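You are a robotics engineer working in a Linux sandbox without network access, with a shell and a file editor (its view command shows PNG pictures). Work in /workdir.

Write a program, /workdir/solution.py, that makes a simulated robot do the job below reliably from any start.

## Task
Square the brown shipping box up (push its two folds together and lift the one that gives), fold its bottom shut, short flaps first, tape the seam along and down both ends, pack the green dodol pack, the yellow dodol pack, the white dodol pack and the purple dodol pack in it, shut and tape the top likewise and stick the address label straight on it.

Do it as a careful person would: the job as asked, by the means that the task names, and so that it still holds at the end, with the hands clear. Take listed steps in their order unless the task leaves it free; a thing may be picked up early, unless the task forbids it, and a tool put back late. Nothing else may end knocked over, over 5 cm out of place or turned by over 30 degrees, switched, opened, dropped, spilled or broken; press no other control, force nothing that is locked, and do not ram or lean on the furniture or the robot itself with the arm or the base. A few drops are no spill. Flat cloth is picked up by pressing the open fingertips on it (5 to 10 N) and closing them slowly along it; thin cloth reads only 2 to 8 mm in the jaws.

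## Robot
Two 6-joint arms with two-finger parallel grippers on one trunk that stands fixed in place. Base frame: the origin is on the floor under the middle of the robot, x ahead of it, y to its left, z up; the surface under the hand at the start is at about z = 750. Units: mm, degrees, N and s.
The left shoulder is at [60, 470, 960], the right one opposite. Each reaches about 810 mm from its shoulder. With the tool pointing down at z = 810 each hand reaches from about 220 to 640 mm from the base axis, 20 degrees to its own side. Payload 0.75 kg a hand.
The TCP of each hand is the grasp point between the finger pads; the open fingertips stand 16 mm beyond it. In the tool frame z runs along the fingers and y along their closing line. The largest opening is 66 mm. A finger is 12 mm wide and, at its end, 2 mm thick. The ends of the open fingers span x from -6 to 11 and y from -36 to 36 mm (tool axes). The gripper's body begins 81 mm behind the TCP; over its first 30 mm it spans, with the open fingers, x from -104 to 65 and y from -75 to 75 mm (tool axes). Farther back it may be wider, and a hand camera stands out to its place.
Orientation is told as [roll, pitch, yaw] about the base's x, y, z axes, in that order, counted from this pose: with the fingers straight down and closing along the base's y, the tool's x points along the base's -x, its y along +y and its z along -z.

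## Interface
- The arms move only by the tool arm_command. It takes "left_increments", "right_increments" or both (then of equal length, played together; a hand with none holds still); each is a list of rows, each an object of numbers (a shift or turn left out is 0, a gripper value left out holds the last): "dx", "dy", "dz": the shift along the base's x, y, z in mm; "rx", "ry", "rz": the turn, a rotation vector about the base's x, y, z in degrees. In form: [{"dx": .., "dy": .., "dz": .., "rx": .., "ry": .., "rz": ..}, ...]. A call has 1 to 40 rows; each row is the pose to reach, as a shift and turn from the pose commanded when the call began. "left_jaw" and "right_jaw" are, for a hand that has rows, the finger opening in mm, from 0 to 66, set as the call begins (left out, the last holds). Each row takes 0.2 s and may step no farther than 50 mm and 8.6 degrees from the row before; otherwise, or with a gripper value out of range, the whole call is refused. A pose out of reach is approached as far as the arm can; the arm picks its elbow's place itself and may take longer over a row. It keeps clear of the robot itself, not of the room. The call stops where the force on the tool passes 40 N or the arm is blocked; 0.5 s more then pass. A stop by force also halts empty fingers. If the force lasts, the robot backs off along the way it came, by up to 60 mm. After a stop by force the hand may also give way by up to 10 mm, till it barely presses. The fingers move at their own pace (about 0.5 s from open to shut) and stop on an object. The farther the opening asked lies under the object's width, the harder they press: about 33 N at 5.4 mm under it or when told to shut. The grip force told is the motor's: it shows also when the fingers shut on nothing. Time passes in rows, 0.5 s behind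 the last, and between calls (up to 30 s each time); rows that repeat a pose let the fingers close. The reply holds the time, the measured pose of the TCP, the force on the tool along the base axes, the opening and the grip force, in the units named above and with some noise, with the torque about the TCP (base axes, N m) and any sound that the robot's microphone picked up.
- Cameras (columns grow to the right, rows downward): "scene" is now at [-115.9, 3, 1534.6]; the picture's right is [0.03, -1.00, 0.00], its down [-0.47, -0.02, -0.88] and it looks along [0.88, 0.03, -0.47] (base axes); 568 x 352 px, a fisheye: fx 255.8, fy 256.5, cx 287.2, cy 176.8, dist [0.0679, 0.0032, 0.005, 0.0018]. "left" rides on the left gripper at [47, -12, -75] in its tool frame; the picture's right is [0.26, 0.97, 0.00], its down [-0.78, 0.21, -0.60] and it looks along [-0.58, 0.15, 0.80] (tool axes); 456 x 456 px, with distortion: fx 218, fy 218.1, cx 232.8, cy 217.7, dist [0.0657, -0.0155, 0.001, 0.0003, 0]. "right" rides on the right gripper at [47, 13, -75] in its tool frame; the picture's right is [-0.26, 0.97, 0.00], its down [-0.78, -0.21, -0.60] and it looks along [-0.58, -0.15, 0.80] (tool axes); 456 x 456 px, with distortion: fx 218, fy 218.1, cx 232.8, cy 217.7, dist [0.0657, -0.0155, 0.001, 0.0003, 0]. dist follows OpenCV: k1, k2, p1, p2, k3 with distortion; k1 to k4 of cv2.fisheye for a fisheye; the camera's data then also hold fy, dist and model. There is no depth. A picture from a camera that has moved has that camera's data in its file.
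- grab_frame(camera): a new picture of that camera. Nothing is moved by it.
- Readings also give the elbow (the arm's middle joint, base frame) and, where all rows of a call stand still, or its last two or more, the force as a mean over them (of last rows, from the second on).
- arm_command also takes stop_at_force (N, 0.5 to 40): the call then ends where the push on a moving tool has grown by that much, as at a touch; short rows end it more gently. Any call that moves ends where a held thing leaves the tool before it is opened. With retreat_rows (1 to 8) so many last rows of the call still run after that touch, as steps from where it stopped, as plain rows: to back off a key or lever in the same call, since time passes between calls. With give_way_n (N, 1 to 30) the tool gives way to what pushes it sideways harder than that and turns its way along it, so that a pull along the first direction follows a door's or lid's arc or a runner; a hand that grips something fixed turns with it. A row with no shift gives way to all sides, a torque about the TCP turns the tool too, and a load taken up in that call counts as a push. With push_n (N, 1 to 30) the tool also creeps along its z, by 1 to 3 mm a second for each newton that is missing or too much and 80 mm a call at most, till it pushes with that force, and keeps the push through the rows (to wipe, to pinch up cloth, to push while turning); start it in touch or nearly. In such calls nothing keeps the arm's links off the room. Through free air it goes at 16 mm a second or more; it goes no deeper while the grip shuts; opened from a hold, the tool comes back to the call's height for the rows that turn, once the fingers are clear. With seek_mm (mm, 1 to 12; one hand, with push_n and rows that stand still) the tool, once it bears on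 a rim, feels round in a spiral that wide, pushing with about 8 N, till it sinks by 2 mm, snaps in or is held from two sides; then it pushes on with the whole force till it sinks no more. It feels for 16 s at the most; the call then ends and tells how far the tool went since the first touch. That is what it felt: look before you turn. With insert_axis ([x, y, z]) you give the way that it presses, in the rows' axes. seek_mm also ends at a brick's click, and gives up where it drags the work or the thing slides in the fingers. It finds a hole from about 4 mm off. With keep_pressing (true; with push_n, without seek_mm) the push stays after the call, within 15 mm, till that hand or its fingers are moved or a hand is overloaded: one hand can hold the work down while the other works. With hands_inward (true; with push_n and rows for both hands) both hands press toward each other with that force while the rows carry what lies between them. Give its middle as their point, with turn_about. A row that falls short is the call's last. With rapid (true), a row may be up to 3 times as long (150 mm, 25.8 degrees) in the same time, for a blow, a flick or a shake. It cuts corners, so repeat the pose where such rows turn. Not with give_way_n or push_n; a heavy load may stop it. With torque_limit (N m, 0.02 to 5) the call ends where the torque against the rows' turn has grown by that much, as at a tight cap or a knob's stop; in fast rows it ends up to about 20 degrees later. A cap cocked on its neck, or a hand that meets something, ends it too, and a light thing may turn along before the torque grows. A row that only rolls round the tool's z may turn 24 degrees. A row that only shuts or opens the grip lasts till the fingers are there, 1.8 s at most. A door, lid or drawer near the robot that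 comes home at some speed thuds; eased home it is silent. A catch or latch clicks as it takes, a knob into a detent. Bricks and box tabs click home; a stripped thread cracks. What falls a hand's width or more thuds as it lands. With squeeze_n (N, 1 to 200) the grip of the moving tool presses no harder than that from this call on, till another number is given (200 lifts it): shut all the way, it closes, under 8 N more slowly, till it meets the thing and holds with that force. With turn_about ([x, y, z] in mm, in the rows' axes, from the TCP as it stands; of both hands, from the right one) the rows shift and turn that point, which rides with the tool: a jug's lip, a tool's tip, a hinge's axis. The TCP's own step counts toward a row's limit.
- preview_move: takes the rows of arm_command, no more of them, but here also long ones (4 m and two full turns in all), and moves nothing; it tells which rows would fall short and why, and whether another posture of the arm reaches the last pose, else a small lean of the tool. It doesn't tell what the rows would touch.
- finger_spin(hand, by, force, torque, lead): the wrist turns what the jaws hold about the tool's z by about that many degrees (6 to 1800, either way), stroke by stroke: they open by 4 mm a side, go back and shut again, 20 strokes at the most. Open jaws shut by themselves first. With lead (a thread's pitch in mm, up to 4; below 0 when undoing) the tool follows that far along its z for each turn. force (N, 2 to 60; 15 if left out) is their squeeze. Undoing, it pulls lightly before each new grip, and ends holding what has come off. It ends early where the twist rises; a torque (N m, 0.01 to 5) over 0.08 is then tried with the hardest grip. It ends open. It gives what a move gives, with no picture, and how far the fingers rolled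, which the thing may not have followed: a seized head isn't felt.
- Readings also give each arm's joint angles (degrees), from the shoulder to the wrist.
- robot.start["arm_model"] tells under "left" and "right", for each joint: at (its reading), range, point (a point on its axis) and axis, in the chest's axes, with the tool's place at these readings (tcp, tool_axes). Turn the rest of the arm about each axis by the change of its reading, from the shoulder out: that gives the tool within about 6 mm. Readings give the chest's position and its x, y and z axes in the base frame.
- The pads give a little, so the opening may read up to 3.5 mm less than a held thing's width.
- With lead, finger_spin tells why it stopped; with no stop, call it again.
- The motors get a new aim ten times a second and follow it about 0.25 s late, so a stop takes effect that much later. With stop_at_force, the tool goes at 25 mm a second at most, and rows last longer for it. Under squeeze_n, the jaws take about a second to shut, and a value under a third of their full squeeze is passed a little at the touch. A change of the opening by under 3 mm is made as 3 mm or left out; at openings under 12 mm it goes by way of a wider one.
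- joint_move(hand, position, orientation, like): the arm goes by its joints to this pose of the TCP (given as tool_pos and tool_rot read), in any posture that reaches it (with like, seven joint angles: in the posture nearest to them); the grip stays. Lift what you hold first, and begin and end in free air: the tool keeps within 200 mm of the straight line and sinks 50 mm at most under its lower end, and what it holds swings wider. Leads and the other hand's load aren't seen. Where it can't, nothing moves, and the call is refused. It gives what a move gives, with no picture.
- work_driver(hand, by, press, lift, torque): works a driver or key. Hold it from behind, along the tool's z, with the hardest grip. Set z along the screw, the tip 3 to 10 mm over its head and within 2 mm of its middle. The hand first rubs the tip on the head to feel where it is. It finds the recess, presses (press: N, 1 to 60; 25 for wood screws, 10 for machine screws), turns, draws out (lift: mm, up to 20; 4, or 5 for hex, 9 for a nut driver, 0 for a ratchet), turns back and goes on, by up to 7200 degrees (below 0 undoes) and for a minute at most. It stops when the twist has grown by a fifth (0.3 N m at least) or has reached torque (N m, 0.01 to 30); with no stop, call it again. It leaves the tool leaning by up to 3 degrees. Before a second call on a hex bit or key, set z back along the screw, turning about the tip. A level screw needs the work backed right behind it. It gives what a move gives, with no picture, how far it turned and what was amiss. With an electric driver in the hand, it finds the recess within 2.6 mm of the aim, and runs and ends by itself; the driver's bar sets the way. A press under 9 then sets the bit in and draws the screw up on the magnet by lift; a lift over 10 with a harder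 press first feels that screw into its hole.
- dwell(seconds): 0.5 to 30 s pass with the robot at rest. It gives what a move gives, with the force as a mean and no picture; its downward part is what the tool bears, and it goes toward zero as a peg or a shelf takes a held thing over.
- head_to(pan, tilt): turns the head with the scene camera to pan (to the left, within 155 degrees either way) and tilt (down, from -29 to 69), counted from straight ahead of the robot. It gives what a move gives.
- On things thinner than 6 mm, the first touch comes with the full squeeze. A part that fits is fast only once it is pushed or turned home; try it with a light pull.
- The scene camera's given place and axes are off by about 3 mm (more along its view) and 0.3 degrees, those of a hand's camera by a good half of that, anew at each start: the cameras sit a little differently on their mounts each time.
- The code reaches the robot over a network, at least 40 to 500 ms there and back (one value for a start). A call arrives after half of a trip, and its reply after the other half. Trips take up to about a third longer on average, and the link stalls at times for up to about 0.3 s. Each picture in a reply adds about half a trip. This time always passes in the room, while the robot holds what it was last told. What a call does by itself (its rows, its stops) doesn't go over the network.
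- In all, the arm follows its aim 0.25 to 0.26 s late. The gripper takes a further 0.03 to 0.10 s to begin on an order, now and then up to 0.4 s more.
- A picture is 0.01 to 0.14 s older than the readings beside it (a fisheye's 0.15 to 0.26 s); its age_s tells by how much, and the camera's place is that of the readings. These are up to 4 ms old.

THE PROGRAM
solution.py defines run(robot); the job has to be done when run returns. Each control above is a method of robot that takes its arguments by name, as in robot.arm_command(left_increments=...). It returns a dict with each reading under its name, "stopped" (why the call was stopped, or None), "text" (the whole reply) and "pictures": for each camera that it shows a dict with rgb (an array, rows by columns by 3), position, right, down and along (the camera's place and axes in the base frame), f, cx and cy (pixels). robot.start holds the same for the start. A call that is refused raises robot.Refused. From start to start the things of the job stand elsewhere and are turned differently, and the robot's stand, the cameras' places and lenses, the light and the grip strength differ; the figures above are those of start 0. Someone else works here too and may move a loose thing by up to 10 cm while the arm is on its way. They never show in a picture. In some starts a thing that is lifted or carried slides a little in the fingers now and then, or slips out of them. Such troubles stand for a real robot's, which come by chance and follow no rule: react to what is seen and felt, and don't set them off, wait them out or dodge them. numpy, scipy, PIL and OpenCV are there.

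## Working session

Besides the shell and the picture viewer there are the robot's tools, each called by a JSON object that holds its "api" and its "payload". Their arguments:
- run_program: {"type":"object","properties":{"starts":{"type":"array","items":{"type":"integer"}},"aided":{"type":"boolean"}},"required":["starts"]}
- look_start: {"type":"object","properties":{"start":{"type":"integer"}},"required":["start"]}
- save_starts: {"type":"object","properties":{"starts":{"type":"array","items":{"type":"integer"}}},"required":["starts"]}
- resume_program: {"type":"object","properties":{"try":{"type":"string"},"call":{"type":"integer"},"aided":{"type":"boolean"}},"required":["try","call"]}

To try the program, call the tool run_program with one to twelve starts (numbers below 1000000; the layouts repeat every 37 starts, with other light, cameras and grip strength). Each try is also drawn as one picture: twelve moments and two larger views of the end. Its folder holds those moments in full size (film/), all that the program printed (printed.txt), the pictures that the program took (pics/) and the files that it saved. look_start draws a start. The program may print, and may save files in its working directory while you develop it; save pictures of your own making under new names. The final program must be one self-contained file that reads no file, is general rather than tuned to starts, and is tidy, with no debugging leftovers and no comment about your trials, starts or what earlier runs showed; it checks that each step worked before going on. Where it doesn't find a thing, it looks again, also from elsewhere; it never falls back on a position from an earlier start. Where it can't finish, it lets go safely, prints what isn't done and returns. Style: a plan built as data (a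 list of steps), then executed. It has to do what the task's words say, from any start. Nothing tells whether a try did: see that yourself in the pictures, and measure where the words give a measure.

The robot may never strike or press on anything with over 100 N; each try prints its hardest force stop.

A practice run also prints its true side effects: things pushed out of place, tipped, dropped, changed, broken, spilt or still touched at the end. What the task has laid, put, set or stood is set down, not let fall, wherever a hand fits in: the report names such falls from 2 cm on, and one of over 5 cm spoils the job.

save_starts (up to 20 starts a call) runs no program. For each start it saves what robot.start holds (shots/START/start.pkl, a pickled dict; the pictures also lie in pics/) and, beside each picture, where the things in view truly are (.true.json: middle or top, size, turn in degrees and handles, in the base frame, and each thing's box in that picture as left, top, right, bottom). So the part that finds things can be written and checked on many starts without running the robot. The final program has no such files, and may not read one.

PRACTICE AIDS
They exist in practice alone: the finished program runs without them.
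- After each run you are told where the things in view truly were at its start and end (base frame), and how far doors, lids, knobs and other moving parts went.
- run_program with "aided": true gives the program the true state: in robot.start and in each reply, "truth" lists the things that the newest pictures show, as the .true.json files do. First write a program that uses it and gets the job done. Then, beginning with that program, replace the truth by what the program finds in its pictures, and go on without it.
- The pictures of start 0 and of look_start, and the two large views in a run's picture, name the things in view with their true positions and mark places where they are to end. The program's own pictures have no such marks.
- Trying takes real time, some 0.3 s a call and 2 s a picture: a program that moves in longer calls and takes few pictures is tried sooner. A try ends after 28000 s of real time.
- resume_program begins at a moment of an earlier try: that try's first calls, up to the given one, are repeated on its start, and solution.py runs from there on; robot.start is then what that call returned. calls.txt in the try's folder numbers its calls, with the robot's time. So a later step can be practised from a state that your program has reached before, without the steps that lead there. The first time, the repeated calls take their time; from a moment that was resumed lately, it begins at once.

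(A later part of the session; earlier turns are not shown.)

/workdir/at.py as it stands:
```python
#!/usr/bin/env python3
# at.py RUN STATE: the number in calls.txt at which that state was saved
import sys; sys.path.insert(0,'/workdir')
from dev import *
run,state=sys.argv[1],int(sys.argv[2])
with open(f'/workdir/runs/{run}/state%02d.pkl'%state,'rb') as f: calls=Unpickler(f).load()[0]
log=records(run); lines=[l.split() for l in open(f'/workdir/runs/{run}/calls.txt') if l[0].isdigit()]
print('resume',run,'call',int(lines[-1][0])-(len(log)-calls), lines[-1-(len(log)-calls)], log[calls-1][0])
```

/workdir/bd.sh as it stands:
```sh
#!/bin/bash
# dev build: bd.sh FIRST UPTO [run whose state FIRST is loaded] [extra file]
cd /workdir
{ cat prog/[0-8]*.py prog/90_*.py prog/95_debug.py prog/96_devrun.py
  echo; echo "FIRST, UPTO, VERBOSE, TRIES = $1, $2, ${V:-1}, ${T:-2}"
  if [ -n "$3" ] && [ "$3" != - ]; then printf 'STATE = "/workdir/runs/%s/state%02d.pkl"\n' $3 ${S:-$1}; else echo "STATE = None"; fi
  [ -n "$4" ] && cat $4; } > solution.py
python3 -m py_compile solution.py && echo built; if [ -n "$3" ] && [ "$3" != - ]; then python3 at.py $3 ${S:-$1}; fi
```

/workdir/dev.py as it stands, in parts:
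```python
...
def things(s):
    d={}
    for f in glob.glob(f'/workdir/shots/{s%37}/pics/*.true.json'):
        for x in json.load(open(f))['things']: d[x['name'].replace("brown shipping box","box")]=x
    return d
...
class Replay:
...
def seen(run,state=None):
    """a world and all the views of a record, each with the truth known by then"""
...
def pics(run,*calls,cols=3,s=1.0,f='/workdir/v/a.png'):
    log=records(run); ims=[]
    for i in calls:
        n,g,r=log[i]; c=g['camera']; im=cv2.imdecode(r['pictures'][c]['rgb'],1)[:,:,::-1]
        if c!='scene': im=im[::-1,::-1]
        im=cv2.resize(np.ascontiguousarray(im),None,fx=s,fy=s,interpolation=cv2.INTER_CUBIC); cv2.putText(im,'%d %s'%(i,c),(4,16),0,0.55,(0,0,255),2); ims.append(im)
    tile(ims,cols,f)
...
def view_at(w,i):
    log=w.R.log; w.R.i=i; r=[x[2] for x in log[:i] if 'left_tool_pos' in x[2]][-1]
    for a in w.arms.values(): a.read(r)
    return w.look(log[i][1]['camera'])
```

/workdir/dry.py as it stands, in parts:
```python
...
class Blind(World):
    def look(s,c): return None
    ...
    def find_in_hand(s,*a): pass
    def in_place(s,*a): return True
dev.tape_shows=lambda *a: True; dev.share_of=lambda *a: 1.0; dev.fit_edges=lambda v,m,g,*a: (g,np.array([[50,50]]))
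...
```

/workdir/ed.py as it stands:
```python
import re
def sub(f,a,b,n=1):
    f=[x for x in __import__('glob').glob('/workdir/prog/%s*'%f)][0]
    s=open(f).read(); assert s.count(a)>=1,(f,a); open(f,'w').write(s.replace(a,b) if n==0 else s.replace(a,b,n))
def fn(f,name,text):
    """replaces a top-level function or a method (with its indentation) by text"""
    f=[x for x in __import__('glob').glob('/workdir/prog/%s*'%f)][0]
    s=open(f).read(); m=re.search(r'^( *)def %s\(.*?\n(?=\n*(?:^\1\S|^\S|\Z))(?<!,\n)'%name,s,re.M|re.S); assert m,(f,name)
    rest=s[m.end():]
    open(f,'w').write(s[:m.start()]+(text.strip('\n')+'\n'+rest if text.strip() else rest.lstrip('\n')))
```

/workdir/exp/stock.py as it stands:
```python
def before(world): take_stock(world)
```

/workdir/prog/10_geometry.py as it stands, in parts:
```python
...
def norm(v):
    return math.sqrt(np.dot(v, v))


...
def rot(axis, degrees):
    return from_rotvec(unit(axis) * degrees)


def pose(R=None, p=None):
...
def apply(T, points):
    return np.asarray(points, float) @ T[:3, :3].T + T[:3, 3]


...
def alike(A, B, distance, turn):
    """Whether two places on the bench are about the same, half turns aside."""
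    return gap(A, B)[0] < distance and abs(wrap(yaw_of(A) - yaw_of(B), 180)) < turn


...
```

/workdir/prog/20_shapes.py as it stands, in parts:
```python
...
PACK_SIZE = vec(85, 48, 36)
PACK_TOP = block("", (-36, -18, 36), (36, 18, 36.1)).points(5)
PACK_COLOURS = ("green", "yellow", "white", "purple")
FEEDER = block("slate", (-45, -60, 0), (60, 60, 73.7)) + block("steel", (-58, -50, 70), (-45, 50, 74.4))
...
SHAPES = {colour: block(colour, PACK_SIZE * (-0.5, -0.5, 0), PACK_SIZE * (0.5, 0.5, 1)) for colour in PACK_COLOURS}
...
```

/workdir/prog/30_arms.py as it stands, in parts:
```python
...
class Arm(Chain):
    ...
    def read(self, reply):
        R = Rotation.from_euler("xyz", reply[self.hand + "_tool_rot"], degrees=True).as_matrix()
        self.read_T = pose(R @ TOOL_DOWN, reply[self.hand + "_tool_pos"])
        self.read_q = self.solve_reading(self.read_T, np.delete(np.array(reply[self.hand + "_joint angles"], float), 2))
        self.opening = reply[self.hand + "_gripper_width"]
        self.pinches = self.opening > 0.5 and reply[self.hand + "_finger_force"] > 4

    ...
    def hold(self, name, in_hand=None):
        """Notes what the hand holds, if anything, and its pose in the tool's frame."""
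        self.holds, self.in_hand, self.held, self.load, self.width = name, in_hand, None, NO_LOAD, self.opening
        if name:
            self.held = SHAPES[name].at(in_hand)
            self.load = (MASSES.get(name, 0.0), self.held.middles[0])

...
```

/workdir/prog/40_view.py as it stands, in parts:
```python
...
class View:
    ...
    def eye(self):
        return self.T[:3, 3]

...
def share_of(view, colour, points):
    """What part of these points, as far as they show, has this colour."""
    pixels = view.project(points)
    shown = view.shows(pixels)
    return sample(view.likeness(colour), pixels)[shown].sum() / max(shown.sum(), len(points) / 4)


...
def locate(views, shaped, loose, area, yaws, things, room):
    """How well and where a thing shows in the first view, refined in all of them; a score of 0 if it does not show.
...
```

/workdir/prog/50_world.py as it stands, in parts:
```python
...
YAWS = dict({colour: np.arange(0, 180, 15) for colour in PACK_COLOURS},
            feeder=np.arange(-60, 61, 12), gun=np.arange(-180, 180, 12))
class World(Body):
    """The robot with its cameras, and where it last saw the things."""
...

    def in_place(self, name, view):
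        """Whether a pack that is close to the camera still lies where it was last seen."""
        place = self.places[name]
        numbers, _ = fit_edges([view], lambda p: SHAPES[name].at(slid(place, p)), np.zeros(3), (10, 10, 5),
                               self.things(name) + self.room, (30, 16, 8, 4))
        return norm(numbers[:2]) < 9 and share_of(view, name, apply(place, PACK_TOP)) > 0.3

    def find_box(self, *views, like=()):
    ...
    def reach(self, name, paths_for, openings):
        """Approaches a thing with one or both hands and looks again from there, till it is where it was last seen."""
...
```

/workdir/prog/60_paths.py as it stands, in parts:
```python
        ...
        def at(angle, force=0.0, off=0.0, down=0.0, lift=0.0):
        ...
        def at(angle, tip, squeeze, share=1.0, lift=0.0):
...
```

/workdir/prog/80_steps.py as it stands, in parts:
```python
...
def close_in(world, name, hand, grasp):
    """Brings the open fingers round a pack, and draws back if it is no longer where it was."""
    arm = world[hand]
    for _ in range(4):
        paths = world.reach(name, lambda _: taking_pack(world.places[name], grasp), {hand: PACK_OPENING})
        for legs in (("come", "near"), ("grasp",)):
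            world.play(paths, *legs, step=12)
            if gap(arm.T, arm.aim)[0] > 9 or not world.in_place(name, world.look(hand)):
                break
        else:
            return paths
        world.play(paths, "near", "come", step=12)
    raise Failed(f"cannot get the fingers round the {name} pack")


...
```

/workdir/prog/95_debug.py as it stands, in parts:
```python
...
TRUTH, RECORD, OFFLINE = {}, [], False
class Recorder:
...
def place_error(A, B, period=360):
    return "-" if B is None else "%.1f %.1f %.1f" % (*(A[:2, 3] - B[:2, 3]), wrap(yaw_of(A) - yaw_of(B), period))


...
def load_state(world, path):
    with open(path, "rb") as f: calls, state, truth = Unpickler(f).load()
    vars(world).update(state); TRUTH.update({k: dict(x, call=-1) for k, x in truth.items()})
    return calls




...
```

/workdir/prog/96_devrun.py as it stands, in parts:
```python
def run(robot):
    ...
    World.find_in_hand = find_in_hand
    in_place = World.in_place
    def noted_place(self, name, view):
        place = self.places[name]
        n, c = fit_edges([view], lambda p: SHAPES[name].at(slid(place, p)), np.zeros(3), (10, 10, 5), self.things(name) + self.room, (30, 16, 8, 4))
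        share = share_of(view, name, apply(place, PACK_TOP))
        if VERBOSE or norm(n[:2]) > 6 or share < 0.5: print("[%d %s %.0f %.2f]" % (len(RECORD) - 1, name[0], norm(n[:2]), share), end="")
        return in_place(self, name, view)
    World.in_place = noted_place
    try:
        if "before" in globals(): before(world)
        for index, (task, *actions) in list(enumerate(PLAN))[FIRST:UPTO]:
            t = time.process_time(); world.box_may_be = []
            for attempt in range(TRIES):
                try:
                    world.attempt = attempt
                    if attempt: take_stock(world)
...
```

{"api": "resume_program", "payload": {"try": "085_start14", "call": 101, "aided": true}}

```text
start 14: the program ran to its end; ended at 729 s after 147 calls; force stops 0; side effects: none; picture: runs/086_start14/film.png
truly, at the start (base frame, mm): green dodol pack middle [397.0, 142.0, 768.0], turned 112.0 degrees; brown shipping box inside top [485.0, -153.0, 833.0], turned -112.0 degrees; yellow dodol pack middle [388.0, 28.0, 768.0], turned 52.0 degrees; white dodol pack middle [498.0, 151.0, 768.0], turned -127.0 degrees; purple dodol pack middle [524.0, 14.0, 768.0], turned 6.0 degrees; address label middle [657.0, 94.0, 825.0], turned -76.0 degrees; brown shipping box back bottom flap middle [382.0, -284.0, 761.0], turned to 0.0 degrees (shut 90.0, open 0.0); brown shipping box front bottom flap middle [442.0, -136.0, 752.0], turned to 0.0 degrees (shut 90.0, open 0.0); brown shipping box left bottom flap middle [457.0, -109.0, 758.0], turned to 0.0 degrees (shut 90.0, open 0.0); brown shipping box back wall middle [465.0, -317.0, 761.0], turned to 178.0 degrees (shut 90.0, open 0.0); brown shipping box left wall middle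 [536.0, -141.0, 758.0], turned to 2.0 degrees (shut 90.0, open 0.0); brown shipping box back top flap middle [547.0, -350.0, 761.0], turned to 0.0 degrees (shut 90.0, open 0.0); brown shipping box front top flap middle [607.0, -202.0, 752.0], turned to 0.0 degrees (shut 90.0, open 0.0); brown shipping box left top flap middle [615.0, -173.0, 758.0], turned to 0.0 degrees (shut 90.0, open 0.0)
truly, at the end (base frame, mm): brown shipping box middle [525.0, -169.0, 752.0], turned -112.0 degrees; green dodol pack middle [385.0, 124.0, 774.0], turned 114.0 degrees; brown shipping box inside top [485.0, -153.0, 833.0], turned -112.0 degrees; yellow dodol pack middle [388.0, 28.0, 768.0], turned 52.0 degrees; white dodol pack middle [498.0, 151.0, 768.0], turned -127.0 degrees; purple dodol pack middle [524.0, 14.0, 768.0], turned 6.0 degrees; address label middle [657.0, 94.0, 825.0], turned -76.0 degrees; brown shipping box left bottom flap middle [457.0, -109.0, 758.0], turned to 0.0 degrees (shut 90.0, open 0.0); brown shipping box front bottom flap middle [442.0, -136.0, 752.0], turned to 0.0 degrees (shut 90.0, open 0.0); label feeder middle [694.0, 103.0, 787.0], turned -76.0 degrees; brown shipping box left wall middle [536.0, -141.0, 758.0], turned to 2.0 degrees (shut 90.0, open 0.0); brown shipping box left top flap middle [615.0, -173.0, 758.0], turned to 0.0 degrees (shut 90.0, open 0.0); brown shipping box front top flap middle [607.0, -202.0, 752.0], turned to 0.0 degrees (shut 90.0, open 0.0); brown shipping box back bottom flap middle [382.0, -284.0, 761.0], turned to 0.0 degrees (shut 90.0, open 0.0); red tape gun middle [563.0, -581.0, 779.0], turned 26.0 degrees
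truly, parts that move: brown shipping box back bottom flap turns from 90 (shut) to 0 (open) degrees: 0 at the start, 0 to 0 on the way, 0 at the end; brown shipping box front bottom flap turns from 90 (shut) to 0 (open) degrees: 0 at the start, 0 to 0 on the way, 0 at the end; brown shipping box left bottom flap turns from 90 (shut) to 0 (open) degrees: 0 at the start, 0 to 0 on the way, 0 at the end; brown shipping box back wall turns from 90 (shut) to 0 (open) degrees: 178 at the start, 178 to 178 on the way, 178 at the end; brown shipping box left wall turns from 90 (shut) to 0 (open) degrees: 2 at the start, 2 to 2 on the way, 2 at the end; brown shipping box back top flap turns from 90 (shut) to 0 (open) degrees: 0 at the start, 0 to 0 on the way, 0 at the end; brown shipping box front top flap turns from 90 (shut) to 0 (open) degrees: 0 at the start, 0 to 0 on the way, 0 at the end; brown shipping box left top flap turns from 90 (shut) to 0 (open) degrees: 0 at the start, 0 to 0 on the way, 0 at the end
    5 box l 498 -242 -112 sq 2 [0 0 0 0] TRUE sq 2 [0 0 0 0] err -2.3 2.8 -0.1 yaw 0.2 tilt 0
    5 green 6.6 2.9 0.3
    10 green 6.7 2.7 0.6
[13 g 11 0.85]    17 green 6.8 2.8 0.2
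[20 g 11 0.87]    24 green 6.6 2.7 -0.1
[27 g 11 0.86]    31 green 6.6 2.5 0.1
[34 g 11 0.84]FAILED 2@35 cannot get the fingers round the green pack put_aside take_pack 
    box l 498 -242 -112 sq 2 [0 0 0 0] TRUE sq 2 [0 0 0 0] err -2.3 2.9 -0.2 yaw 0.3 tilt 0
    42 box l 498 -242 -112 sq 2 [0 0 0 0]
    42 green 6.7 3.0 -0.1
    46 green 6.7 2.5 -0.1
[49 g 11 0.86][56 g 11 0.86]    60 green 6.5 2.7 0.6
[63 g 10 0.84][70 g 12 0.86]FAILED 2@71 cannot get the fingers round the green pack put_aside take_pack 
    box l 498 -242 -112 sq 2 [0 0 0 0] TRUE sq 2 [0 0 0 0] err -2.3 2.9 -0.2 yaw 0.3 tilt 0
    78 box l 498 -242 -112 sq 2 [0 0 0 0]
    78 green 6.5 2.8 0.6
    82 green 6.6 2.9 0.2
[85 g 10 0.86]    89 green 6.3 3.1 0.5
[92 g 11 0.86]    96 green 6.5 3.0 0.2
[99 g 11 0.85]    103 green 6.7 2.7 0.3
[106 g 14 0.87]FAILED 2@107 cannot get the fingers round the green pack put_aside take_pack 
    box l 498 -242 -112 sq 2 [0 0 0 0] TRUE sq 2 [0 0 0 0] err -2.3 2.9 -0.2 yaw 0.2 tilt 0
    115 box l 498 -242 -112 sq 2 [0 0 0 0]
    115 green 6.4 2.9 0.5
    119 green 6.4 3.1 0.1
[122 g 12 0.86]    126 green 6.4 2.9 0.2
[129 g 11 0.86]    133 green 6.6 2.6 -0.2
[136 g 15 0.85][143 g 11 0.86]FAILED 2@144 cannot get the fingers round the green pack put_aside take_pack 
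    box l 498 -242 -112 sq 2 [0 0 0 0] TRUE sq 2 [0 0 0 0] err -2.4 2.9 -0.2 yaw 0.2 tilt 0
```

```bash
cd /workdir && python3 - <<'E'
from ed import *
sub('50','return norm(numbers[:2]) < 9 and share_of(view, name, apply(place, PACK_TOP)) > 0.3','return norm(numbers[:2]) < 17 and share_of(view, name, apply(place, PACK_TOP)) > 0.4')
E
S=82 T=3 ./bd.sh 2 4 085_start14 exp/stock.py
```

```text
built
resume 085_start14 call 101 ['101', '339.8', 's', 'arm_command'] arm_command
```

{"api": "resume_program", "payload": {"try": "085_start14", "call": 101, "aided": true}}

```text
start 14: the program ran to its end; ended at 581 s after 128 calls; force stops 0; side effects: order soursop is still touched; order ginger is still touched; order coconut is still touched; picture: runs/087_start14/film.png
truly, at the start (base frame, mm): green dodol pack middle [397.0, 142.0, 768.0], turned 112.0 degrees; brown shipping box inside top [485.0, -153.0, 833.0], turned -112.0 degrees; yellow dodol pack middle [388.0, 28.0, 768.0], turned 52.0 degrees; white dodol pack middle [498.0, 151.0, 768.0], turned -127.0 degrees; purple dodol pack middle [524.0, 14.0, 768.0], turned 6.0 degrees; address label middle [657.0, 94.0, 825.0], turned -76.0 degrees; brown shipping box back bottom flap middle [382.0, -284.0, 761.0], turned to 0.0 degrees (shut 90.0, open 0.0); brown shipping box front bottom flap middle [442.0, -136.0, 752.0], turned to 0.0 degrees (shut 90.0, open 0.0); brown shipping box left bottom flap middle [457.0, -109.0, 758.0], turned to 0.0 degrees (shut 90.0, open 0.0); brown shipping box back wall middle [465.0, -317.0, 761.0], turned to 178.0 degrees (shut 90.0, open 0.0); brown shipping box left wall middle [536.0, -141.0, 758.0], turned to 2.0 degrees (shut 90.0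, open 0.0); brown shipping box back top flap middle [547.0, -350.0, 761.0], turned to 0.0 degrees (shut 90.0, open 0.0); brown shipping box front top flap middle [607.0, -202.0, 752.0], turned to 0.0 degrees (shut 90.0, open 0.0); brown shipping box left top flap middle [615.0, -173.0, 758.0], turned to 0.0 degrees (shut 90.0, open 0.0)
truly, at the end (base frame, mm): brown shipping box middle [525.0, -169.0, 752.0], turned -112.0 degrees; green dodol pack middle [64.0, 85.0, 851.0], turned 93.0 degrees; brown shipping box inside top [485.0, -153.0, 833.0], turned -112.0 degrees; yellow dodol pack middle [-43.0, 81.0, 851.0], turned -90.0 degrees; white dodol pack middle [58.0, 213.0, 851.0], turned 90.0 degrees; purple dodol pack middle [524.0, 14.0, 768.0], turned 6.0 degrees; address label middle [657.0, 94.0, 825.0], turned -76.0 degrees; brown shipping box left bottom flap middle [457.0, -109.0, 758.0], turned to 0.0 degrees (shut 90.0, open 0.0); brown shipping box front bottom flap middle [442.0, -136.0, 752.0], turned to 0.0 degrees (shut 90.0, open 0.0); brown shipping box left wall middle [536.0, -141.0, 758.0], turned to 2.0 degrees (shut 90.0, open 0.0); brown shipping box left top flap middle [615.0, -173.0, 758.0], turned to 0.0 degrees (shut 90.0, open 0.0); label feeder middle [694.0, 103.0, 787.0], turned -76.0 degrees; brown shipping box front top flap middle [607.0, -202.0, 752.0], turned to 0.0 degrees (shut 90.0, open 0.0); brown shipping box back bottom flap middle [382.0, -284.0, 761.0], turned to 0.0 degrees (shut 90.0, open 0.0); brown shipping box back wall middle [465.0, -317.0, 761.0], turned to 178.0 degrees (shut 90.0, open 0.0); brown shipping box back top flap middle [547.0, -350.0, 761.0], turned to 0.0 degrees (shut 90.0, open 0.0)
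truly, parts that move: brown shipping box back bottom flap turns from 90 (shut) to 0 (open) degrees: 0 at the start, 0 to 0 on the way, 0 at the end; brown shipping box front bottom flap turns from 90 (shut) to 0 (open) degrees: 0 at the start, 0 to 0 on the way, 0 at the end; brown shipping box left bottom flap turns from 90 (shut) to 0 (open) degrees: 0 at the start, 0 to 0 on the way, 0 at the end; brown shipping box back wall turns from 90 (shut) to 0 (open) degrees: 178 at the start, 178 to 178 on the way, 178 at the end; brown shipping box left wall turns from 90 (shut) to 0 (open) degrees: 2 at the start, 2 to 2 on the way, 2 at the end; brown shipping box back top flap turns from 90 (shut) to 0 (open) degrees: 0 at the start, 0 to 0 on the way, 0 at the end; brown shipping box front top flap turns from 90 (shut) to 0 (open) degrees: 0 at the start, 0 to 0 on the way, 0 at the end; brown shipping box left top flap turns from 90 (shut) to 0 (open) degrees: 0 at the start, 0 to 0 on the way, 0 at the end
    5 box l 498 -242 -112 sq 2 [0 0 0 0] TRUE sq 2 [0 0 0 0] err -2.3 2.9 -0.1 yaw 0.2 tilt 0
    5 green 6.9 2.6 0.0
[13 g 10 0.85][15 g 7 0.92]FAILED 2@17 the green pack lies on its side put_aside take_pack 
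    box l 498 -242 -112 sq 2 [0 0 0 0] TRUE sq 2 [0 0 0 0] err -2.3 3.0 -0.2 yaw 0.3 tilt 0
    31 box l 498 -242 -112 sq 2 [0 0 0 0]
[37 y 0 0.49][39 y 0 0.49][53 w 0 0.59][55 w 0 0.41][70 p 0 0.54][72 p 0 0.39][76 p 0 0.54][78 p 0 0.37][82 p 0 0.54][84 p 0 0.37][88 p 0 0.53][90 p 0 0.38]FAILED 2@91 cannot get the fingers round the purple pack put_aside take_pack 
    box l 498 -242 -112 sq 2 [0 0 0 0] TRUE sq 2 [0 0 0 0] err -2.3 2.9 -0.2 yaw 0.2 tilt 0
    99 box l 498 -242 -112 sq 2 [0 0 0 0]
[104 p 0 0.55][106 p 0 0.37][110 p 1 0.53][112 p 0 0.38][116 p 0 0.55][118 p 0 0.38][122 p 0 0.53][124 p 0 0.38]FAILED 2@125 cannot get the fingers round the purple pack put_aside take_pack 
    box l 498 -242 -112 sq 2 [0 0 0 0] TRUE sq 2 [0 0 0 0] err -2.3 2.9 -0.1 yaw 0.2 tilt 0
```

```bash
cd /workdir && python3 -c "
from dev import *
pics('087_start14',15,37,39,55,70,72,cols=3,s=0.75)"
```

```text
(no output)
```

View /workdir/v/a.png

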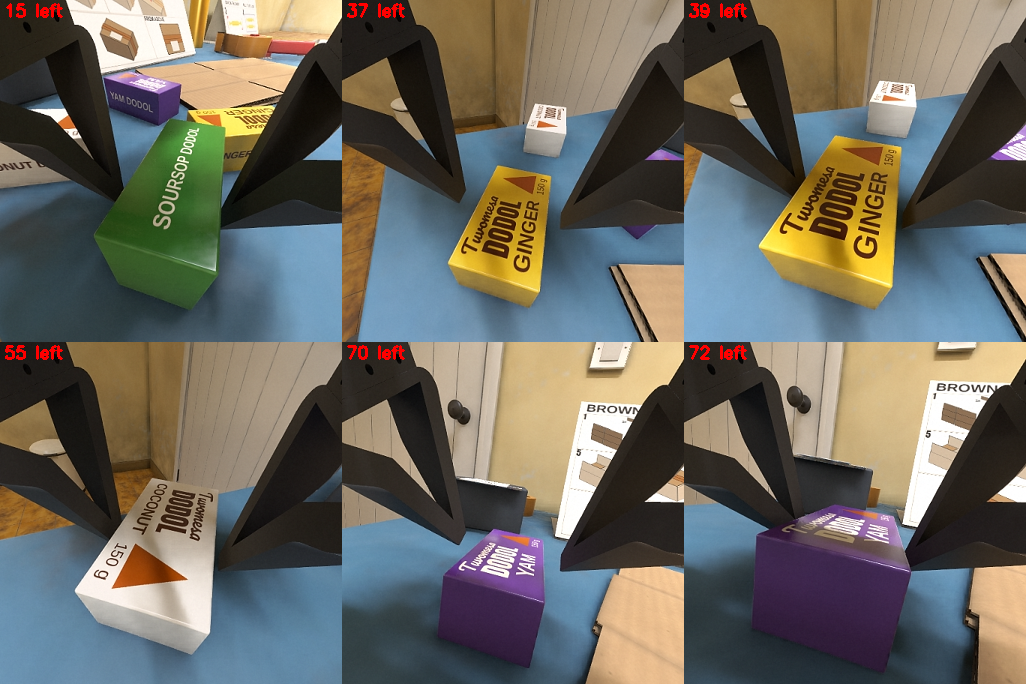

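```bash
cd /workdir && cat > t1.py <<'E'
from dev import *
w=World(Recorder(Replay('087_start14'))); load_state(w,'/workdir/runs/085_start14/state82.pkl'); w.R=Replay('087_start14'); w.robot=Recorder(w.R)
for a in w.arms.values(): a.hold(None)
for i,n in ((13,'green'),(15,'green'),(37,'yellow'),(39,'yellow'),(53,'white'),(55,'white'),(70,'purple'),(72,'purple')):
    v=view_at(w,i); P=w.places[n]
    for d in ((0,0,0),(30,0,0),(0,40,0)):
        t=time.time()
        s,T,_=locate([v],lambda _:SHAPES[n],np.zeros(0),(P[:3,3]+d,130.),YAWS[n],w.things(*PACK_COLOURS),w.room)
        print(i,n,'%.2f'%s,None if T is None else place_error(T,P,180),'%.1fs'%(time.time()-t),end=' | ')
    print()
E
python3 t1.py
```

```text
13 green 0.00 None 0.2s | 13 green 0.00 None 0.2s | 13 green 0.00 None 0.2s | 
15 green 0.00 None 0.2s | 15 green 0.00 None 0.2s | 15 green 0.00 None 0.2s | 
37 yellow 2.00 -0.4 -1.3 0.0 0.2s | 37 yellow 2.01 -0.4 -1.3 0.0 0.2s | 37 yellow 2.00 -0.4 -1.3 0.0 0.2s | 
39 yellow 1.85 -0.7 -1.3 0.0 0.2s | 39 yellow 1.85 -0.7 -1.3 0.0 0.2s | 39 yellow 1.84 -0.7 -1.3 0.0 0.2s | 
53 white 1.94 -1.3 -1.1 -0.4 0.2s | 53 white 1.94 -1.3 -1.1 -0.4 0.3s | 53 white 1.93 -1.3 -1.1 -0.4 0.2s | 
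55 white 1.56 -1.6 -0.7 -0.4 0.3s | 55 white 1.57 -1.6 -0.7 -0.4 0.2s | 55 white 1.55 -1.6 -0.7 -0.4 0.2s | 
70 purple 2.03 -0.5 -0.7 -0.6 0.2s | 70 purple 2.04 -0.5 -0.7 -0.6 0.2s | 70 purple 1.99 -0.5 -0.7 -0.6 0.2s | 
72 purple 1.53 -0.9 -0.5 -0.3 0.2s | 72 purple 1.51 -0.9 -0.5 -0.3 0.2s | 72 purple 1.47 -0.9 -0.5 -0.3 0.2s | 
```

```bash
cd /workdir && python3 - <<'E'
from ed import *
fn('50','in_place','''    def in_place(self, name, view):
        """Whether a pack, flat or on its side, still lies where it was last seen."""
        place = self.places[name]
        found = (locate([view], lambda _: SHAPES[name].at(stance), np.zeros(0), (place[:3, 3], 60), YAWS[name],
                        self.things(name), self.room) for stance in (np.eye(4), ON_ITS_SIDE))
        return any(score and alike(place, T, 12, 8) for score, T, _ in found)
''')
sub('20','PACK_COLOURS = (','ON_ITS_SIDE = pose(rot(X, 90), (0, PACK_SIZE[2] / 2, PACK_SIZE[1] / 2))\nPACK_COLOURS = (')
sub('80','''    for _ in range(4):
        paths = world.reach(name, lambda _: taking_pack''','''    for by_feel in (False, False, True):
        paths = world.reach(name, lambda _: taking_pack''')
sub('80','not world.in_place(name, world.look(hand)):','not (by_feel or world.in_place(name, world.look(hand))):')
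s=open('prog/96_devrun.py').read()
a=s.index('        place = self.places[name]\n        n, c'); b=s.index('    World.in_place = noted_place')
s=s[:a]+'''        ok = in_place(self, name, view)
        if not ok: print("[%d %s moved]" % (len(RECORD) - 1, name[0]), end="")
        return ok
'''+s[b:]
open('prog/96_devrun.py','w').write(s)
E
cat > t1.py <<'E'
from dev import *
w=World(Recorder(Replay('087_start14'))); load_state(w,'/workdir/runs/085_start14/state82.pkl'); w.R=Replay('087_start14'); w.robot=Recorder(w.R)
for a in w.arms.values(): a.hold(None)
for i,n in ((13,'green'),(15,'green'),(37,'yellow'),(39,'yellow'),(53,'white'),(55,'white'),(70,'purple'),(72,'purple')):
    v=view_at(w,i); print(w.in_place(n,v),end=' ')
E
python3 t1.py; python3 dry.py 14 23; V=0 T=5 ./bd.sh 0 16
```

```text
True True True True True True True True 14 st 385,-40 l:g l:y l:w l:p R 495,-243,-112>405,-180,-112 sq 405,-180,-112 label left -20 -1 t1270 cpu8
23 st 370,-45 l:g l:y l:w l:p R 472,-350,-113>390,-180,-113 sq 390,-180,-113 label right 35 +1 t1277 cpu8
built
```

{"api": "run_program", "payload": {"starts": [23,36,22,14,3,9], "aided": true}}

```text
start 23: the program ran to its end; ended at 1644 s after 513 calls; force stops 0; side effects: none; picture: runs/088_start23/film.png
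truly, at the start (base frame, mm): green dodol pack middle [356.0, 9.0, 768.0], turned -4.0 degrees; brown shipping box inside top [464.0, -260.0, 833.0], turned -113.0 degrees; yellow dodol pack middle [351.0, -77.0, 768.0], turned 147.0 degrees; white dodol pack middle [537.0, 68.0, 768.0], turned 2.0 degrees; purple dodol pack middle [508.0, -9.0, 768.0], turned 167.0 degrees; address label middle [629.0, -71.0, 825.0], turned -64.0 degrees; brown shipping box left bottom flap middle [437.0, -215.0, 758.0], turned to 0.0 degrees (shut 90.0, open 0.0); brown shipping box front bottom flap middle [421.0, -242.0, 752.0], turned to 0.0 degrees (shut 90.0, open 0.0); brown shipping box left wall middle [515.0, -249.0, 758.0], turned to 2.0 degrees (shut 90.0, open 0.0); brown shipping box back bottom flap middle [358.0, -388.0, 761.0], turned to 0.0 degrees (shut 90.0, open 0.0); brown shipping box back wall middle [440.0, -424.0, 761.0], turned to 178.0 degrees (shut 90.0, open 0.0); brown shipping box left top flap middle [593.0, -283.0, 758.0], turned to 0.0 degrees (shut 90.0, open 0.0); brown shipping box front top flap middle [585.0, -312.0, 752.0], turned to 0.0 degrees (shut 90.0, open 0.0); brown shipping box back top flap middle [521.0, -459.0, 761.0], turned to 0.0 degrees (shut 90.0, open 0.0); label feeder middle [663.0, -54.0, 787.0], turned -64.0 degrees
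truly, at the end (base frame, mm): brown shipping box middle [425.0, 28.0, 800.0], turned -26.0 degrees; address label middle [408.0, -14.0, 850.0], turned -114.0 degrees
truly, parts that move: brown shipping box left bottom flap turns from 90 (shut) to 0 (open) degrees: 0 at the start, 0 to 146.1 on the way, 89.7 at the end; brown shipping box front bottom flap turns from 90 (shut) to 0 (open) degrees: 0 at the start, -2.3 to 90.3 on the way, 90 at the end; brown shipping box left wall turns from 90 (shut) to 0 (open) degrees: 2 at the start, 2 to 135 on the way, 87.6 at the end; brown shipping box back bottom flap turns from 90 (shut) to 0 (open) degrees: 0 at the start, -4.9 to 90.3 on the way, 90 at the end; brown shipping box back wall turns from 90 (shut) to 0 (open) degrees: 178 at the start, 45 to 178 on the way, 92.4 at the end; brown shipping box left top flap turns from 90 (shut) to 0 (open) degrees: 0 at the start, 0 to 99.5 on the way, 90 at the end; brown shipping box front top flap turns from 90 (shut) to 0 (open) degrees: 0 at the start, -31.6 to 90.3 on the way, 90.2 at the end; brown shipping box back top flap turns from 90 (shut) to 0 (open) degrees: 0 at the start, -33.2 to 90.3 on the way, 90.2 at the end
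6@252 rrrrrrrrrrrrrrrrrS; 13@444 rrrrrrrrrrrrrrrrrrS; 15@513 ;

start 36: the program ran to its end; ended at 1562 s after 554 calls; force stops 0; side effects: order front top is still touched; picture: runs/088_start36/film.png
truly, at the start (base frame, mm): green dodol pack middle [331.0, 97.0, 768.0], turned 21.0 degrees; brown shipping box inside top [463.0, -230.0, 833.0], turned -105.0 degrees; yellow dodol pack middle [309.0, -19.0, 768.0], turned 23.0 degrees; white dodol pack middle [467.0, 73.0, 768.0], turned 5.0 degrees; purple dodol pack middle [475.0, -30.0, 768.0], turned -51.0 degrees; address label middle [569.0, -19.0, 825.0], turned -84.0 degrees; brown shipping box back bottom flap middle [375.0, -371.0, 761.0], turned to 0.0 degrees (shut 90.0, open 0.0); brown shipping box back wall middle [461.0, -395.0, 761.0], turned to 178.0 degrees (shut 90.0, open 0.0); brown shipping box front bottom flap middle [418.0, -217.0, 752.0], turned to 0.0 degrees (shut 90.0, open 0.0); brown shipping box left bottom flap middle [430.0, -189.0, 758.0], turned to 0.0 degrees (shut 90.0, open 0.0); brown shipping box left wall middle [511.0, -212.0, 758.0], turned to 2.0 degrees (shut 90.0, open 0.0); label feeder middle [607.0, -15.0, 787.0], turned -84.0 degrees; brown shipping box back top flap middle [546.0, -419.0, 761.0], turned to 0.0 degrees (shut 90.0, open 0.0); brown shipping box front top flap middle [589.0, -265.0, 752.0], turned to 0.0 degrees (shut 90.0, open 0.0); brown shipping box left top flap middle [593.0, -234.0, 758.0], turned to 0.0 degrees (shut 90.0, open 0.0); red tape gun middle [519.0, -615.0, 779.0], turned 11.0 degrees
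truly, at the end (base frame, mm): brown shipping box middle [385.0, -7.0, 800.0], turned -31.0 degrees; green dodol pack middle [393.0, -108.0, 775.0], turned -31.0 degrees; yellow dodol pack middle [314.0, -59.0, 775.0], turned -31.0 degrees; white dodol pack middle [394.0, -106.0, 811.0], turned -31.0 degrees; purple dodol pack middle [313.0, -59.0, 811.0], turned -31.0 degrees; address label middle [569.0, -19.0, 825.0], turned -84.0 degrees; brown shipping box left top flap middle [285.0, -41.0, 844.0], turned to 89.7 degrees (shut 90.0, open 0.0); brown shipping box front top flap middle [364.0, -42.0, 848.0], turned to 89.6 degrees (shut 90.0, open 0.0); brown shipping box back top flap middle [299.0, -162.0, 886.0], turned to -19.7 degrees (shut 90.0, open 0.0); brown shipping box left wall middle [249.0, -21.0, 800.0], turned to 88.1 degrees (shut 90.0, open 0.0); brown shipping box left bottom flap middle [285.0, -41.0, 755.0], turned to 89.7 degrees (shut 90.0, open 0.0); brown shipping box front bottom flap middle [364.0, -42.0, 752.0], turned to 90.0 degrees (shut 90.0, open 0.0); brown shipping box right top flap middle [406.0, -116.0, 844.0], turned to 89.7 degrees (shut 90.0, open 0.0); brown shipping box back wall middle [306.0, -150.0, 800.0], turned to 91.9 degrees (shut 90.0, open 0.0); brown shipping box back bottom flap middle [326.0, -115.0, 752.0], turned to 90.0 degrees (shut 90.0, open 0.0); brown shipping box right bottom flap middle [406.0, -116.0, 755.0], turned to 89.7 degrees (shut 90.0, open 0.0)
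truly, parts that move: brown shipping box back bottom flap turns from 90 (shut) to 0 (open) degrees: 0 at the start, -2 to 90.3 on the way, 90 at the end; brown shipping box back wall turns from 90 (shut) to 0 (open) degrees: 178 at the start, 45 to 178 on the way, 91.9 at the end; brown shipping box front bottom flap turns from 90 (shut) to 0 (open) degrees: 0 at the start, -2.2 to 90.3 on the way, 90 at the end; brown shipping box left bottom flap turns from 90 (shut) to 0 (open) degrees: 0 at the start, 0 to 146.5 on the way, 89.7 at the end; brown shipping box left wall turns from 90 (shut) to 0 (open) degrees: 2 at the start, 2 to 135 on the way, 88.1 at the end; brown shipping box back top flap turns from 90 (shut) to 0 (open) degrees: 0 at the start, -37.7 to 1.2 on the way, -19.7 at the end; brown shipping box front top flap turns from 90 (shut) to 0 (open) degrees: 0 at the start, -33.2 to 90.5 on the way, 89.6 at the end; brown shipping box left top flap turns from 90 (shut) to 0 (open) degrees: 0 at the start, 0 to 99.2 on the way, 89.7 at the end
FAILED 2@85 a move was stopped: row 6 (left hand): the held thing left the tool put_aside take_pack 
    box l 486 -314 -105 sq 2 [0 0 0 0] TRUE sq 2 [0 0 0 0] err -4.3 2.5 -0.1 yaw 0.4 tilt 0
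2@126 ; 6@293 rrrrrrrrrrrrrrrrS; FAILED 13@431 the right hand has no room or no reach at the box shut_top reach 
    box u 351 -67 -29 sq 90 [-20  90  90  90] TRUE sq 88 [-20  90  84  89] err 1.1 2.8 0.0 yaw -1.3 tilt 0
FAILED 13@467 the right hand has no room or no reach at the box shut_top reach 
    box u 349 -64 -28 sq 90 [-23  90  90  90] TRUE sq 88 [-20  90  88  90] err -0.5 6.6 -0.0 yaw 0.7 tilt 0
FAILED 13@497 the right hand has no room or no reach at the box shut_top reach 
    box u 348 -72 -29 sq 90 [-18  90  90  90] TRUE sq 88 [-20  90  90  90] err -1.5 5.1 0.0 yaw 1.5 tilt 0
FAILED 13@524 the right hand has no room or no reach at the box shut_top reach 
    box u 346 -73 -30 sq 90 [-19  90  90  90] TRUE sq 88 [-20  90  90  90] err -2.9 3.3 0.0 yaw 0.3 tilt 0
FAILED 13@551 the right hand has no room or no reach at the box shut_top reach 
    box u 345 -73 -30 sq 90 [-20  90  90  90] TRUE sq 88 [-20  90  90  90] err -2.8 4.1 0.0 yaw 0.6 tilt 0

start 22: the program ran to its end; ended at 1586 s after 501 calls; force stops 0; side effects: none; picture: runs/088_start22/film.png
truly, at the start (base frame, mm): brown shipping box middle [379.0, -24.0, 752.0], turned -87.0 degrees; green dodol pack middle [344.0, 249.0, 768.0], turned 8.0 degrees; brown shipping box inside top [337.0, -27.0, 833.0], turned -87.0 degrees; yellow dodol pack middle [331.0, 154.0, 768.0], turned 48.0 degrees; white dodol pack middle [487.0, 247.0, 768.0], turned -4.0 degrees; purple dodol pack middle [471.0, 138.0, 768.0], turned -8.0 degrees; address label middle [577.0, 103.0, 825.0], turned -64.0 degrees; brown shipping box left wall middle [377.0, 6.0, 758.0], turned to 2.0 degrees (shut 90.0, open 0.0); brown shipping box left bottom flap middle [292.0, 1.0, 758.0], turned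 to 0.0 degrees (shut 90.0, open 0.0); brown shipping box front bottom flap middle [290.0, -30.0, 752.0], turned to 0.0 degrees (shut 90.0, open 0.0); brown shipping box left top flap middle [462.0, 11.0, 758.0], turned to 0.0 degrees (shut 90.0, open 0.0); brown shipping box front top flap middle [467.0, -19.0, 752.0], turned to 0.0 degrees (shut 90.0, open 0.0); brown shipping box back wall middle [388.0, -184.0, 761.0], turned to 178.0 degrees (shut 90.0, open 0.0); brown shipping box back bottom flap middle [300.0, -189.0, 761.0], turned to 0.0 degrees (shut 90.0, open 0.0); brown shipping box back top flap middle [477.0, -179.0, 761.0], turned to 0.0 degrees (shut 90.0, open 0.0); label feeder middle [611.0, 120.0, 787.0], turned -64.0 degrees
truly, at the end (base frame, mm): brown shipping box middle [407.0, -32.0, 800.0], turned -12.0 degrees; address label middle [400.0, -76.0, 850.0], turned -103.0 degrees; red tape gun middle [447.0, -412.0, 779.0], turned -8.0 degrees
truly, parts that move: brown shipping box left wall turns from 90 (shut) to 0 (open) degrees: 2 at the start, 2 to 135 on the way, 87.7 at the end; brown shipping box left bottom flap turns from 90 (shut) to 0 (open) degrees: 0 at the start, 0 to 146 on the way, 89.7 at the end; brown shipping box front bottom flap turns from 90 (shut) to 0 (open) degrees: 0 at the start, -2.3 to 90.3 on the way, 90 at the end; brown shipping box left top flap turns from 90 (shut) to 0 (open) degrees: 0 at the start, 0 to 99.8 on the way, 90 at the end; brown shipping box front top flap turns from 90 (shut) to 0 (open) degrees: 0 at the start, -30.7 to 90.3 on the way, 90.2 at the end; brown shipping box back wall turns from 90 (shut) to 0 (open) degrees: 178 at the start, 45 to 178 on the way, 92.3 at the end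; brown shipping box back bottom flap turns from 90 (shut) to 0 (open) degrees: 0 at the start, -5.7 to 90.3 on the way, 90 at the end; brown shipping box back top flap turns from 90 (shut) to 0 (open) degrees: 0 at the start, -35.8 to 90.3 on the way, 90.2 at the end
6@250 rrrrrrrrrrrrrrrrrS; 13@444 rrrrrrrrrrrrrrrrrS; 15@501 ;

start 14: the program ran to its end; ended at 1495 s after 482 calls; force stops 0; side effects: none; picture: runs/088_start14/film.png
truly, at the start (base frame, mm): green dodol pack middle [397.0, 142.0, 768.0], turned 112.0 degrees; brown shipping box inside top [485.0, -153.0, 833.0], turned -112.0 degrees; yellow dodol pack middle [388.0, 28.0, 768.0], turned 52.0 degrees; white dodol pack middle [498.0, 151.0, 768.0], turned -127.0 degrees; purple dodol pack middle [524.0, 14.0, 768.0], turned 6.0 degrees; address label middle [657.0, 94.0, 825.0], turned -76.0 degrees; brown shipping box back bottom flap middle [382.0, -284.0, 761.0], turned to 0.0 degrees (shut 90.0, open 0.0); brown shipping box front bottom flap middle [442.0, -136.0, 752.0], turned to 0.0 degrees (shut 90.0, open 0.0); brown shipping box left bottom flap middle [457.0, -109.0, 758.0], turned to 0.0 degrees (shut 90.0, open 0.0); brown shipping box back wall middle [465.0, -317.0, 761.0], turned to 178.0 degrees (shut 90.0, open 0.0); brown shipping box left wall middle [536.0, -141.0, 758.0], turned to 2.0 degrees (shut 90.0, open 0.0); brown shipping box back top flap middle [547.0, -350.0, 761.0], turned to 0.0 degrees (shut 90.0, open 0.0); brown shipping box front top flap middle [607.0, -202.0, 752.0], turned to 0.0 degrees (shut 90.0, open 0.0); brown shipping box left top flap middle [615.0, -173.0, 758.0], turned to 0.0 degrees (shut 90.0, open 0.0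)
truly, at the end (base frame, mm): brown shipping box middle [417.0, 25.0, 800.0], turned -30.0 degrees; address label middle [657.0, 94.0, 825.0], turned -76.0 degrees; brown shipping box front top flap middle [396.0, -10.0, 848.0], turned to 90.3 degrees (shut 90.0, open 0.0); brown shipping box left top flap middle [318.0, -10.0, 844.0], turned to 90.0 degrees (shut 90.0, open 0.0); brown shipping box right top flap middle [439.0, -84.0, 844.0], turned to 90.0 degrees (shut 90.0, open 0.0); brown shipping box back top flap middle [361.0, -84.0, 848.0], turned to 90.3 degrees (shut 90.0, open 0.0); brown shipping box left wall middle [282.0, 9.0, 800.0], turned to 87.6 degrees (shut 90.0, open 0.0); brown shipping box right wall middle [475.0, -104.0, 800.0], turned to 87.6 degrees (shut 90.0, open 0.0); brown shipping box back wall middle [340.0, -119.0, 800.0], turned to 92.4 degrees (shut 90.0, open 0.0); label feeder middle [694.0, 103.0, 787.0], turned -76.0 degrees
truly, parts that move: brown shipping box back bottom flap turns from 90 (shut) to 0 (open) degrees: 0 at the start, -2 to 90.3 on the way, 90 at the end; brown shipping box front bottom flap turns from 90 (shut) to 0 (open) degrees: 0 at the start, -2.4 to 90.3 on the way, 90 at the end; brown shipping box left bottom flap turns from 90 (shut) to 0 (open) degrees: 0 at the start, 0 to 145.1 on the way, 89.7 at the end; brown shipping box back wall turns from 90 (shut) to 0 (open) degrees: 178 at the start, 45 to 178 on the way, 92.4 at the end; brown shipping box left wall turns from 90 (shut) to 0 (open) degrees: 2 at the start, 2 to 135 on the way, 87.6 at the end; brown shipping box back top flap turns from 90 (shut) to 0 (open) degrees: 0 at the start, -35.5 to 90.3 on the way, 90.3 at the end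; brown shipping box front top flap turns from 90 (shut) to 0 (open) degrees: 0 at the start, -32.7 to 90.3 on the way, 90.3 at the end; brown shipping box left top flap turns from 90 (shut) to 0 (open) degrees: 0 at the start, 0 to 100.1 on the way, 90 at the end
6@265 rrrrrrrrrrrrrrrrrS; FAILED 13@448 the seam is not taped all along check_tape rrrrrrrrSrrrrrrS
    box u 378 -45 -30 sq 90 [78 90 90 90]
FAILED 13@455 the right hand has no room or no reach at the box shut_top shut_long_flaps 
    box u 378 -45 -30 sq 90 [78 90 90 90] TRUE sq 88 [90 90 90 90] err -1.9 1.8 -0.0 yaw -0.0 tilt 0
FAILED 13@463 the right hand has no room or no reach at the box shut_top shut_long_flaps 
    box u 378 -45 -30 sq 90 [78 90 90 90] TRUE sq 88 [90 90 90 90] err -1.9 1.8 -0.0 yaw -0.0 tilt 0
FAILED 13@471 the right hand has no room or no reach at the box shut_top shut_long_flaps 
    box u 378 -45 -30 sq 90 [78 90 90 90] TRUE sq 88 [90 90 90 90] err -1.9 1.8 -0.0 yaw -0.1 tilt 0
FAILED 13@479 the right hand has no room or no reach at the box shut_top shut_long_flaps 
    box u 378 -45 -30 sq 90 [78 90 90 90] TRUE sq 88 [90 90 90 90] err -1.9 1.8 -0.0 yaw -0.1 tilt 0

start 3: the program ran to its end; ended at 1519 s after 488 calls; force stops 0; side effects: none; picture: runs/088_start3/film.png
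truly, at the start (base frame, mm): brown shipping box middle [490.0, -97.0, 752.0], turned -90.0 degrees; green dodol pack middle [404.0, 181.0, 768.0], turned 104.0 degrees; brown shipping box inside top [448.0, -97.0, 833.0], turned -90.0 degrees; yellow dodol pack middle [380.0, 98.0, 768.0], turned 0.0 degrees; white dodol pack middle [498.0, 193.0, 768.0], turned 3.0 degrees; purple dodol pack middle [506.0, 117.0, 768.0], turned 165.0 degrees; address label middle [613.0, 158.0, 825.0], turned -90.0 degrees; brown shipping box left bottom flap middle [405.0, -67.0, 758.0], turned to 0.0 degrees (shut 90.0, open 0.0); brown shipping box front bottom flap middle [401.0, -97.0, 752.0], turned to 0.0 degrees (shut 90.0, open 0.0); brown shipping box left wall middle [490.0, -67.0, 758.0], turned to 2.0 degrees (shut 90.0, open 0.0); brown shipping box back bottom flap middle [401.0, -257.0, 761.0], turned to 0.0 degrees (shut 90.0, open 0.0); label feeder middle [651.0, 158.0, 787.0], turned -90.0 degrees; brown shipping box back wall middle [490.0, -257.0, 761.0], turned to 178.0 degrees (shut 90.0, open 0.0); brown shipping box left top flap middle [575.0, -67.0, 758.0], turned to 0.0 degrees (shut 90.0, open 0.0); brown shipping box front top flap middle [579.0, -97.0, 752.0], turned to 0.0 degrees (shut 90.0, open 0.0); brown shipping box back top flap middle [579.0, -257.0, 761.0], turned to 0.0 degrees (shut 90.0, open 0.0)
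truly, at the end (base frame, mm): brown shipping box middle [427.0, 29.0, 800.0], turned -25.0 degrees; address label middle [411.0, -12.0, 850.0], turned -114.0 degrees; red tape gun middle [514.0, -499.0, 779.0], turned 10.0 degrees
truly, parts that move: brown shipping box left bottom flap turns from 90 (shut) to 0 (open) degrees: 0 at the start, 0 to 145.6 on the way, 89.7 at the end; brown shipping box front bottom flap turns from 90 (shut) to 0 (open) degrees: 0 at the start, -2.4 to 90.3 on the way, 90 at the end; brown shipping box left wall turns from 90 (shut) to 0 (open) degrees: 2 at the start, 2 to 135 on the way, 87.6 at the end; brown shipping box back bottom flap turns from 90 (shut) to 0 (open) degrees: 0 at the start, -2 to 90.3 on the way, 90 at the end; brown shipping box back wall turns from 90 (shut) to 0 (open) degrees: 178 at the start, 45 to 178 on the way, 92.4 at the end; brown shipping box left top flap turns from 90 (shut) to 0 (open) degrees: 0 at the start, 0 to 99.9 on the way, 90 at the end; brown shipping box front top flap turns from 90 (shut) to 0 (open) degrees: 0 at the start, -31.1 to 90.3 on the way, 90.3 at the end; brown shipping box back top flap turns from 90 (shut) to 0 (open) degrees: 0 at the start, -34.4 to 90.3 on the way, 90.2 at the end
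6@257 rrrrrrrrrrrrrrrrrS; 13@446 rrrrrrrrrrrrrrrrrS; 15@488 ;

start 9: the program ran to its end; ended at 1606 s after 514 calls; force stops 0; side effects: none; picture: runs/088_start9/film.png
truly, at the start (base frame, mm): brown shipping box middle [448.0, -215.0, 752.0], turned -93.0 degrees; green dodol pack middle [345.0, 128.0, 768.0], turned -173.0 degrees; brown shipping box inside top [406.0, -213.0, 833.0], turned -93.0 degrees; yellow dodol pack middle [385.0, 13.0, 768.0], turned 17.0 degrees; white dodol pack middle [459.0, 144.0, 768.0], turned 86.0 degrees; purple dodol pack middle [498.0, 35.0, 768.0], turned 7.0 degrees; address label middle [600.0, 83.0, 825.0], turned -104.0 degrees; brown shipping box left bottom flap middle [365.0, -181.0, 758.0], turned to 0.0 degrees (shut 90.0, open 0.0); brown shipping box front bottom flap middle [359.0, -210.0, 752.0], turned to 0.0 degrees (shut 90.0, open 0.0); brown shipping box left wall middle [450.0, -185.0, 758.0], turned to 2.0 degrees (shut 90.0, open 0.0); label feeder middle [637.0, 74.0, 787.0], turned -104.0 degrees; brown shipping box back bottom flap middle [351.0, -370.0, 761.0], turned to 0.0 degrees (shut 90.0, open 0.0); brown shipping box back wall middle [439.0, -375.0, 761.0], turned to 178.0 degrees (shut 90.0, open 0.0); brown shipping box left top flap middle [534.0, -190.0, 758.0], turned to 0.0 degrees (shut 90.0, open 0.0); brown shipping box front top flap middle [537.0, -220.0, 752.0], turned to 0.0 degrees (shut 90.0, open 0.0); brown shipping box back top flap middle [528.0, -380.0, 761.0], turned to 0.0 degrees (shut 90.0, open 0.0)
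truly, at the end (base frame, mm): brown shipping box middle [419.0, 34.0, 800.0], turned -24.0 degrees; address label middle [402.0, -8.0, 850.0], turned -114.0 degrees; red tape gun middle [546.0, -588.0, 779.0], turned 17.0 degrees
truly, parts that move: brown shipping box left bottom flap turns from 90 (shut) to 0 (open) degrees: 0 at the start, 0 to 145.7 on the way, 89.7 at the end; brown shipping box front bottom flap turns from 90 (shut) to 0 (open) degrees: 0 at the start, -2.3 to 90.3 on the way, 90 at the end; brown shipping box left wall turns from 90 (shut) to 0 (open) degrees: 2 at the start, 2 to 135 on the way, 88.4 at the end; brown shipping box back bottom flap turns from 90 (shut) to 0 (open) degrees: 0 at the start, -4.8 to 90.3 on the way, 90 at the end; brown shipping box back wall turns from 90 (shut) to 0 (open) degrees: 178 at the start, 45 to 178 on the way, 91.6 at the end; brown shipping box left top flap turns from 90 (shut) to 0 (open) degrees: 0 at the start, 0 to 100.3 on the way, 90 at the end; brown shipping box front top flap turns from 90 (shut) to 0 (open) degrees: 0 at the start, -32.6 to 90.3 on the way, 90.3 at the end; brown shipping box back top flap turns from 90 (shut) to 0 (open) degrees: 0 at the start, -36.4 to 90.3 on the way, 90.2 at the end
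FAILED 3@133 the left hand did not get to its place loosen rest 
    box l 435 -261 -92 sq 2 [0 0 0 0] TRUE sq 2 [0 0 0 0] err 46.8 -9.2 -0.3 yaw 9.1 tilt 9
3@181 ; 6@279 rrrrrrrrrrrrrrrrrS; 13@468 rrrrrrrrrrrrrrrrrS; 15@514 ;
```

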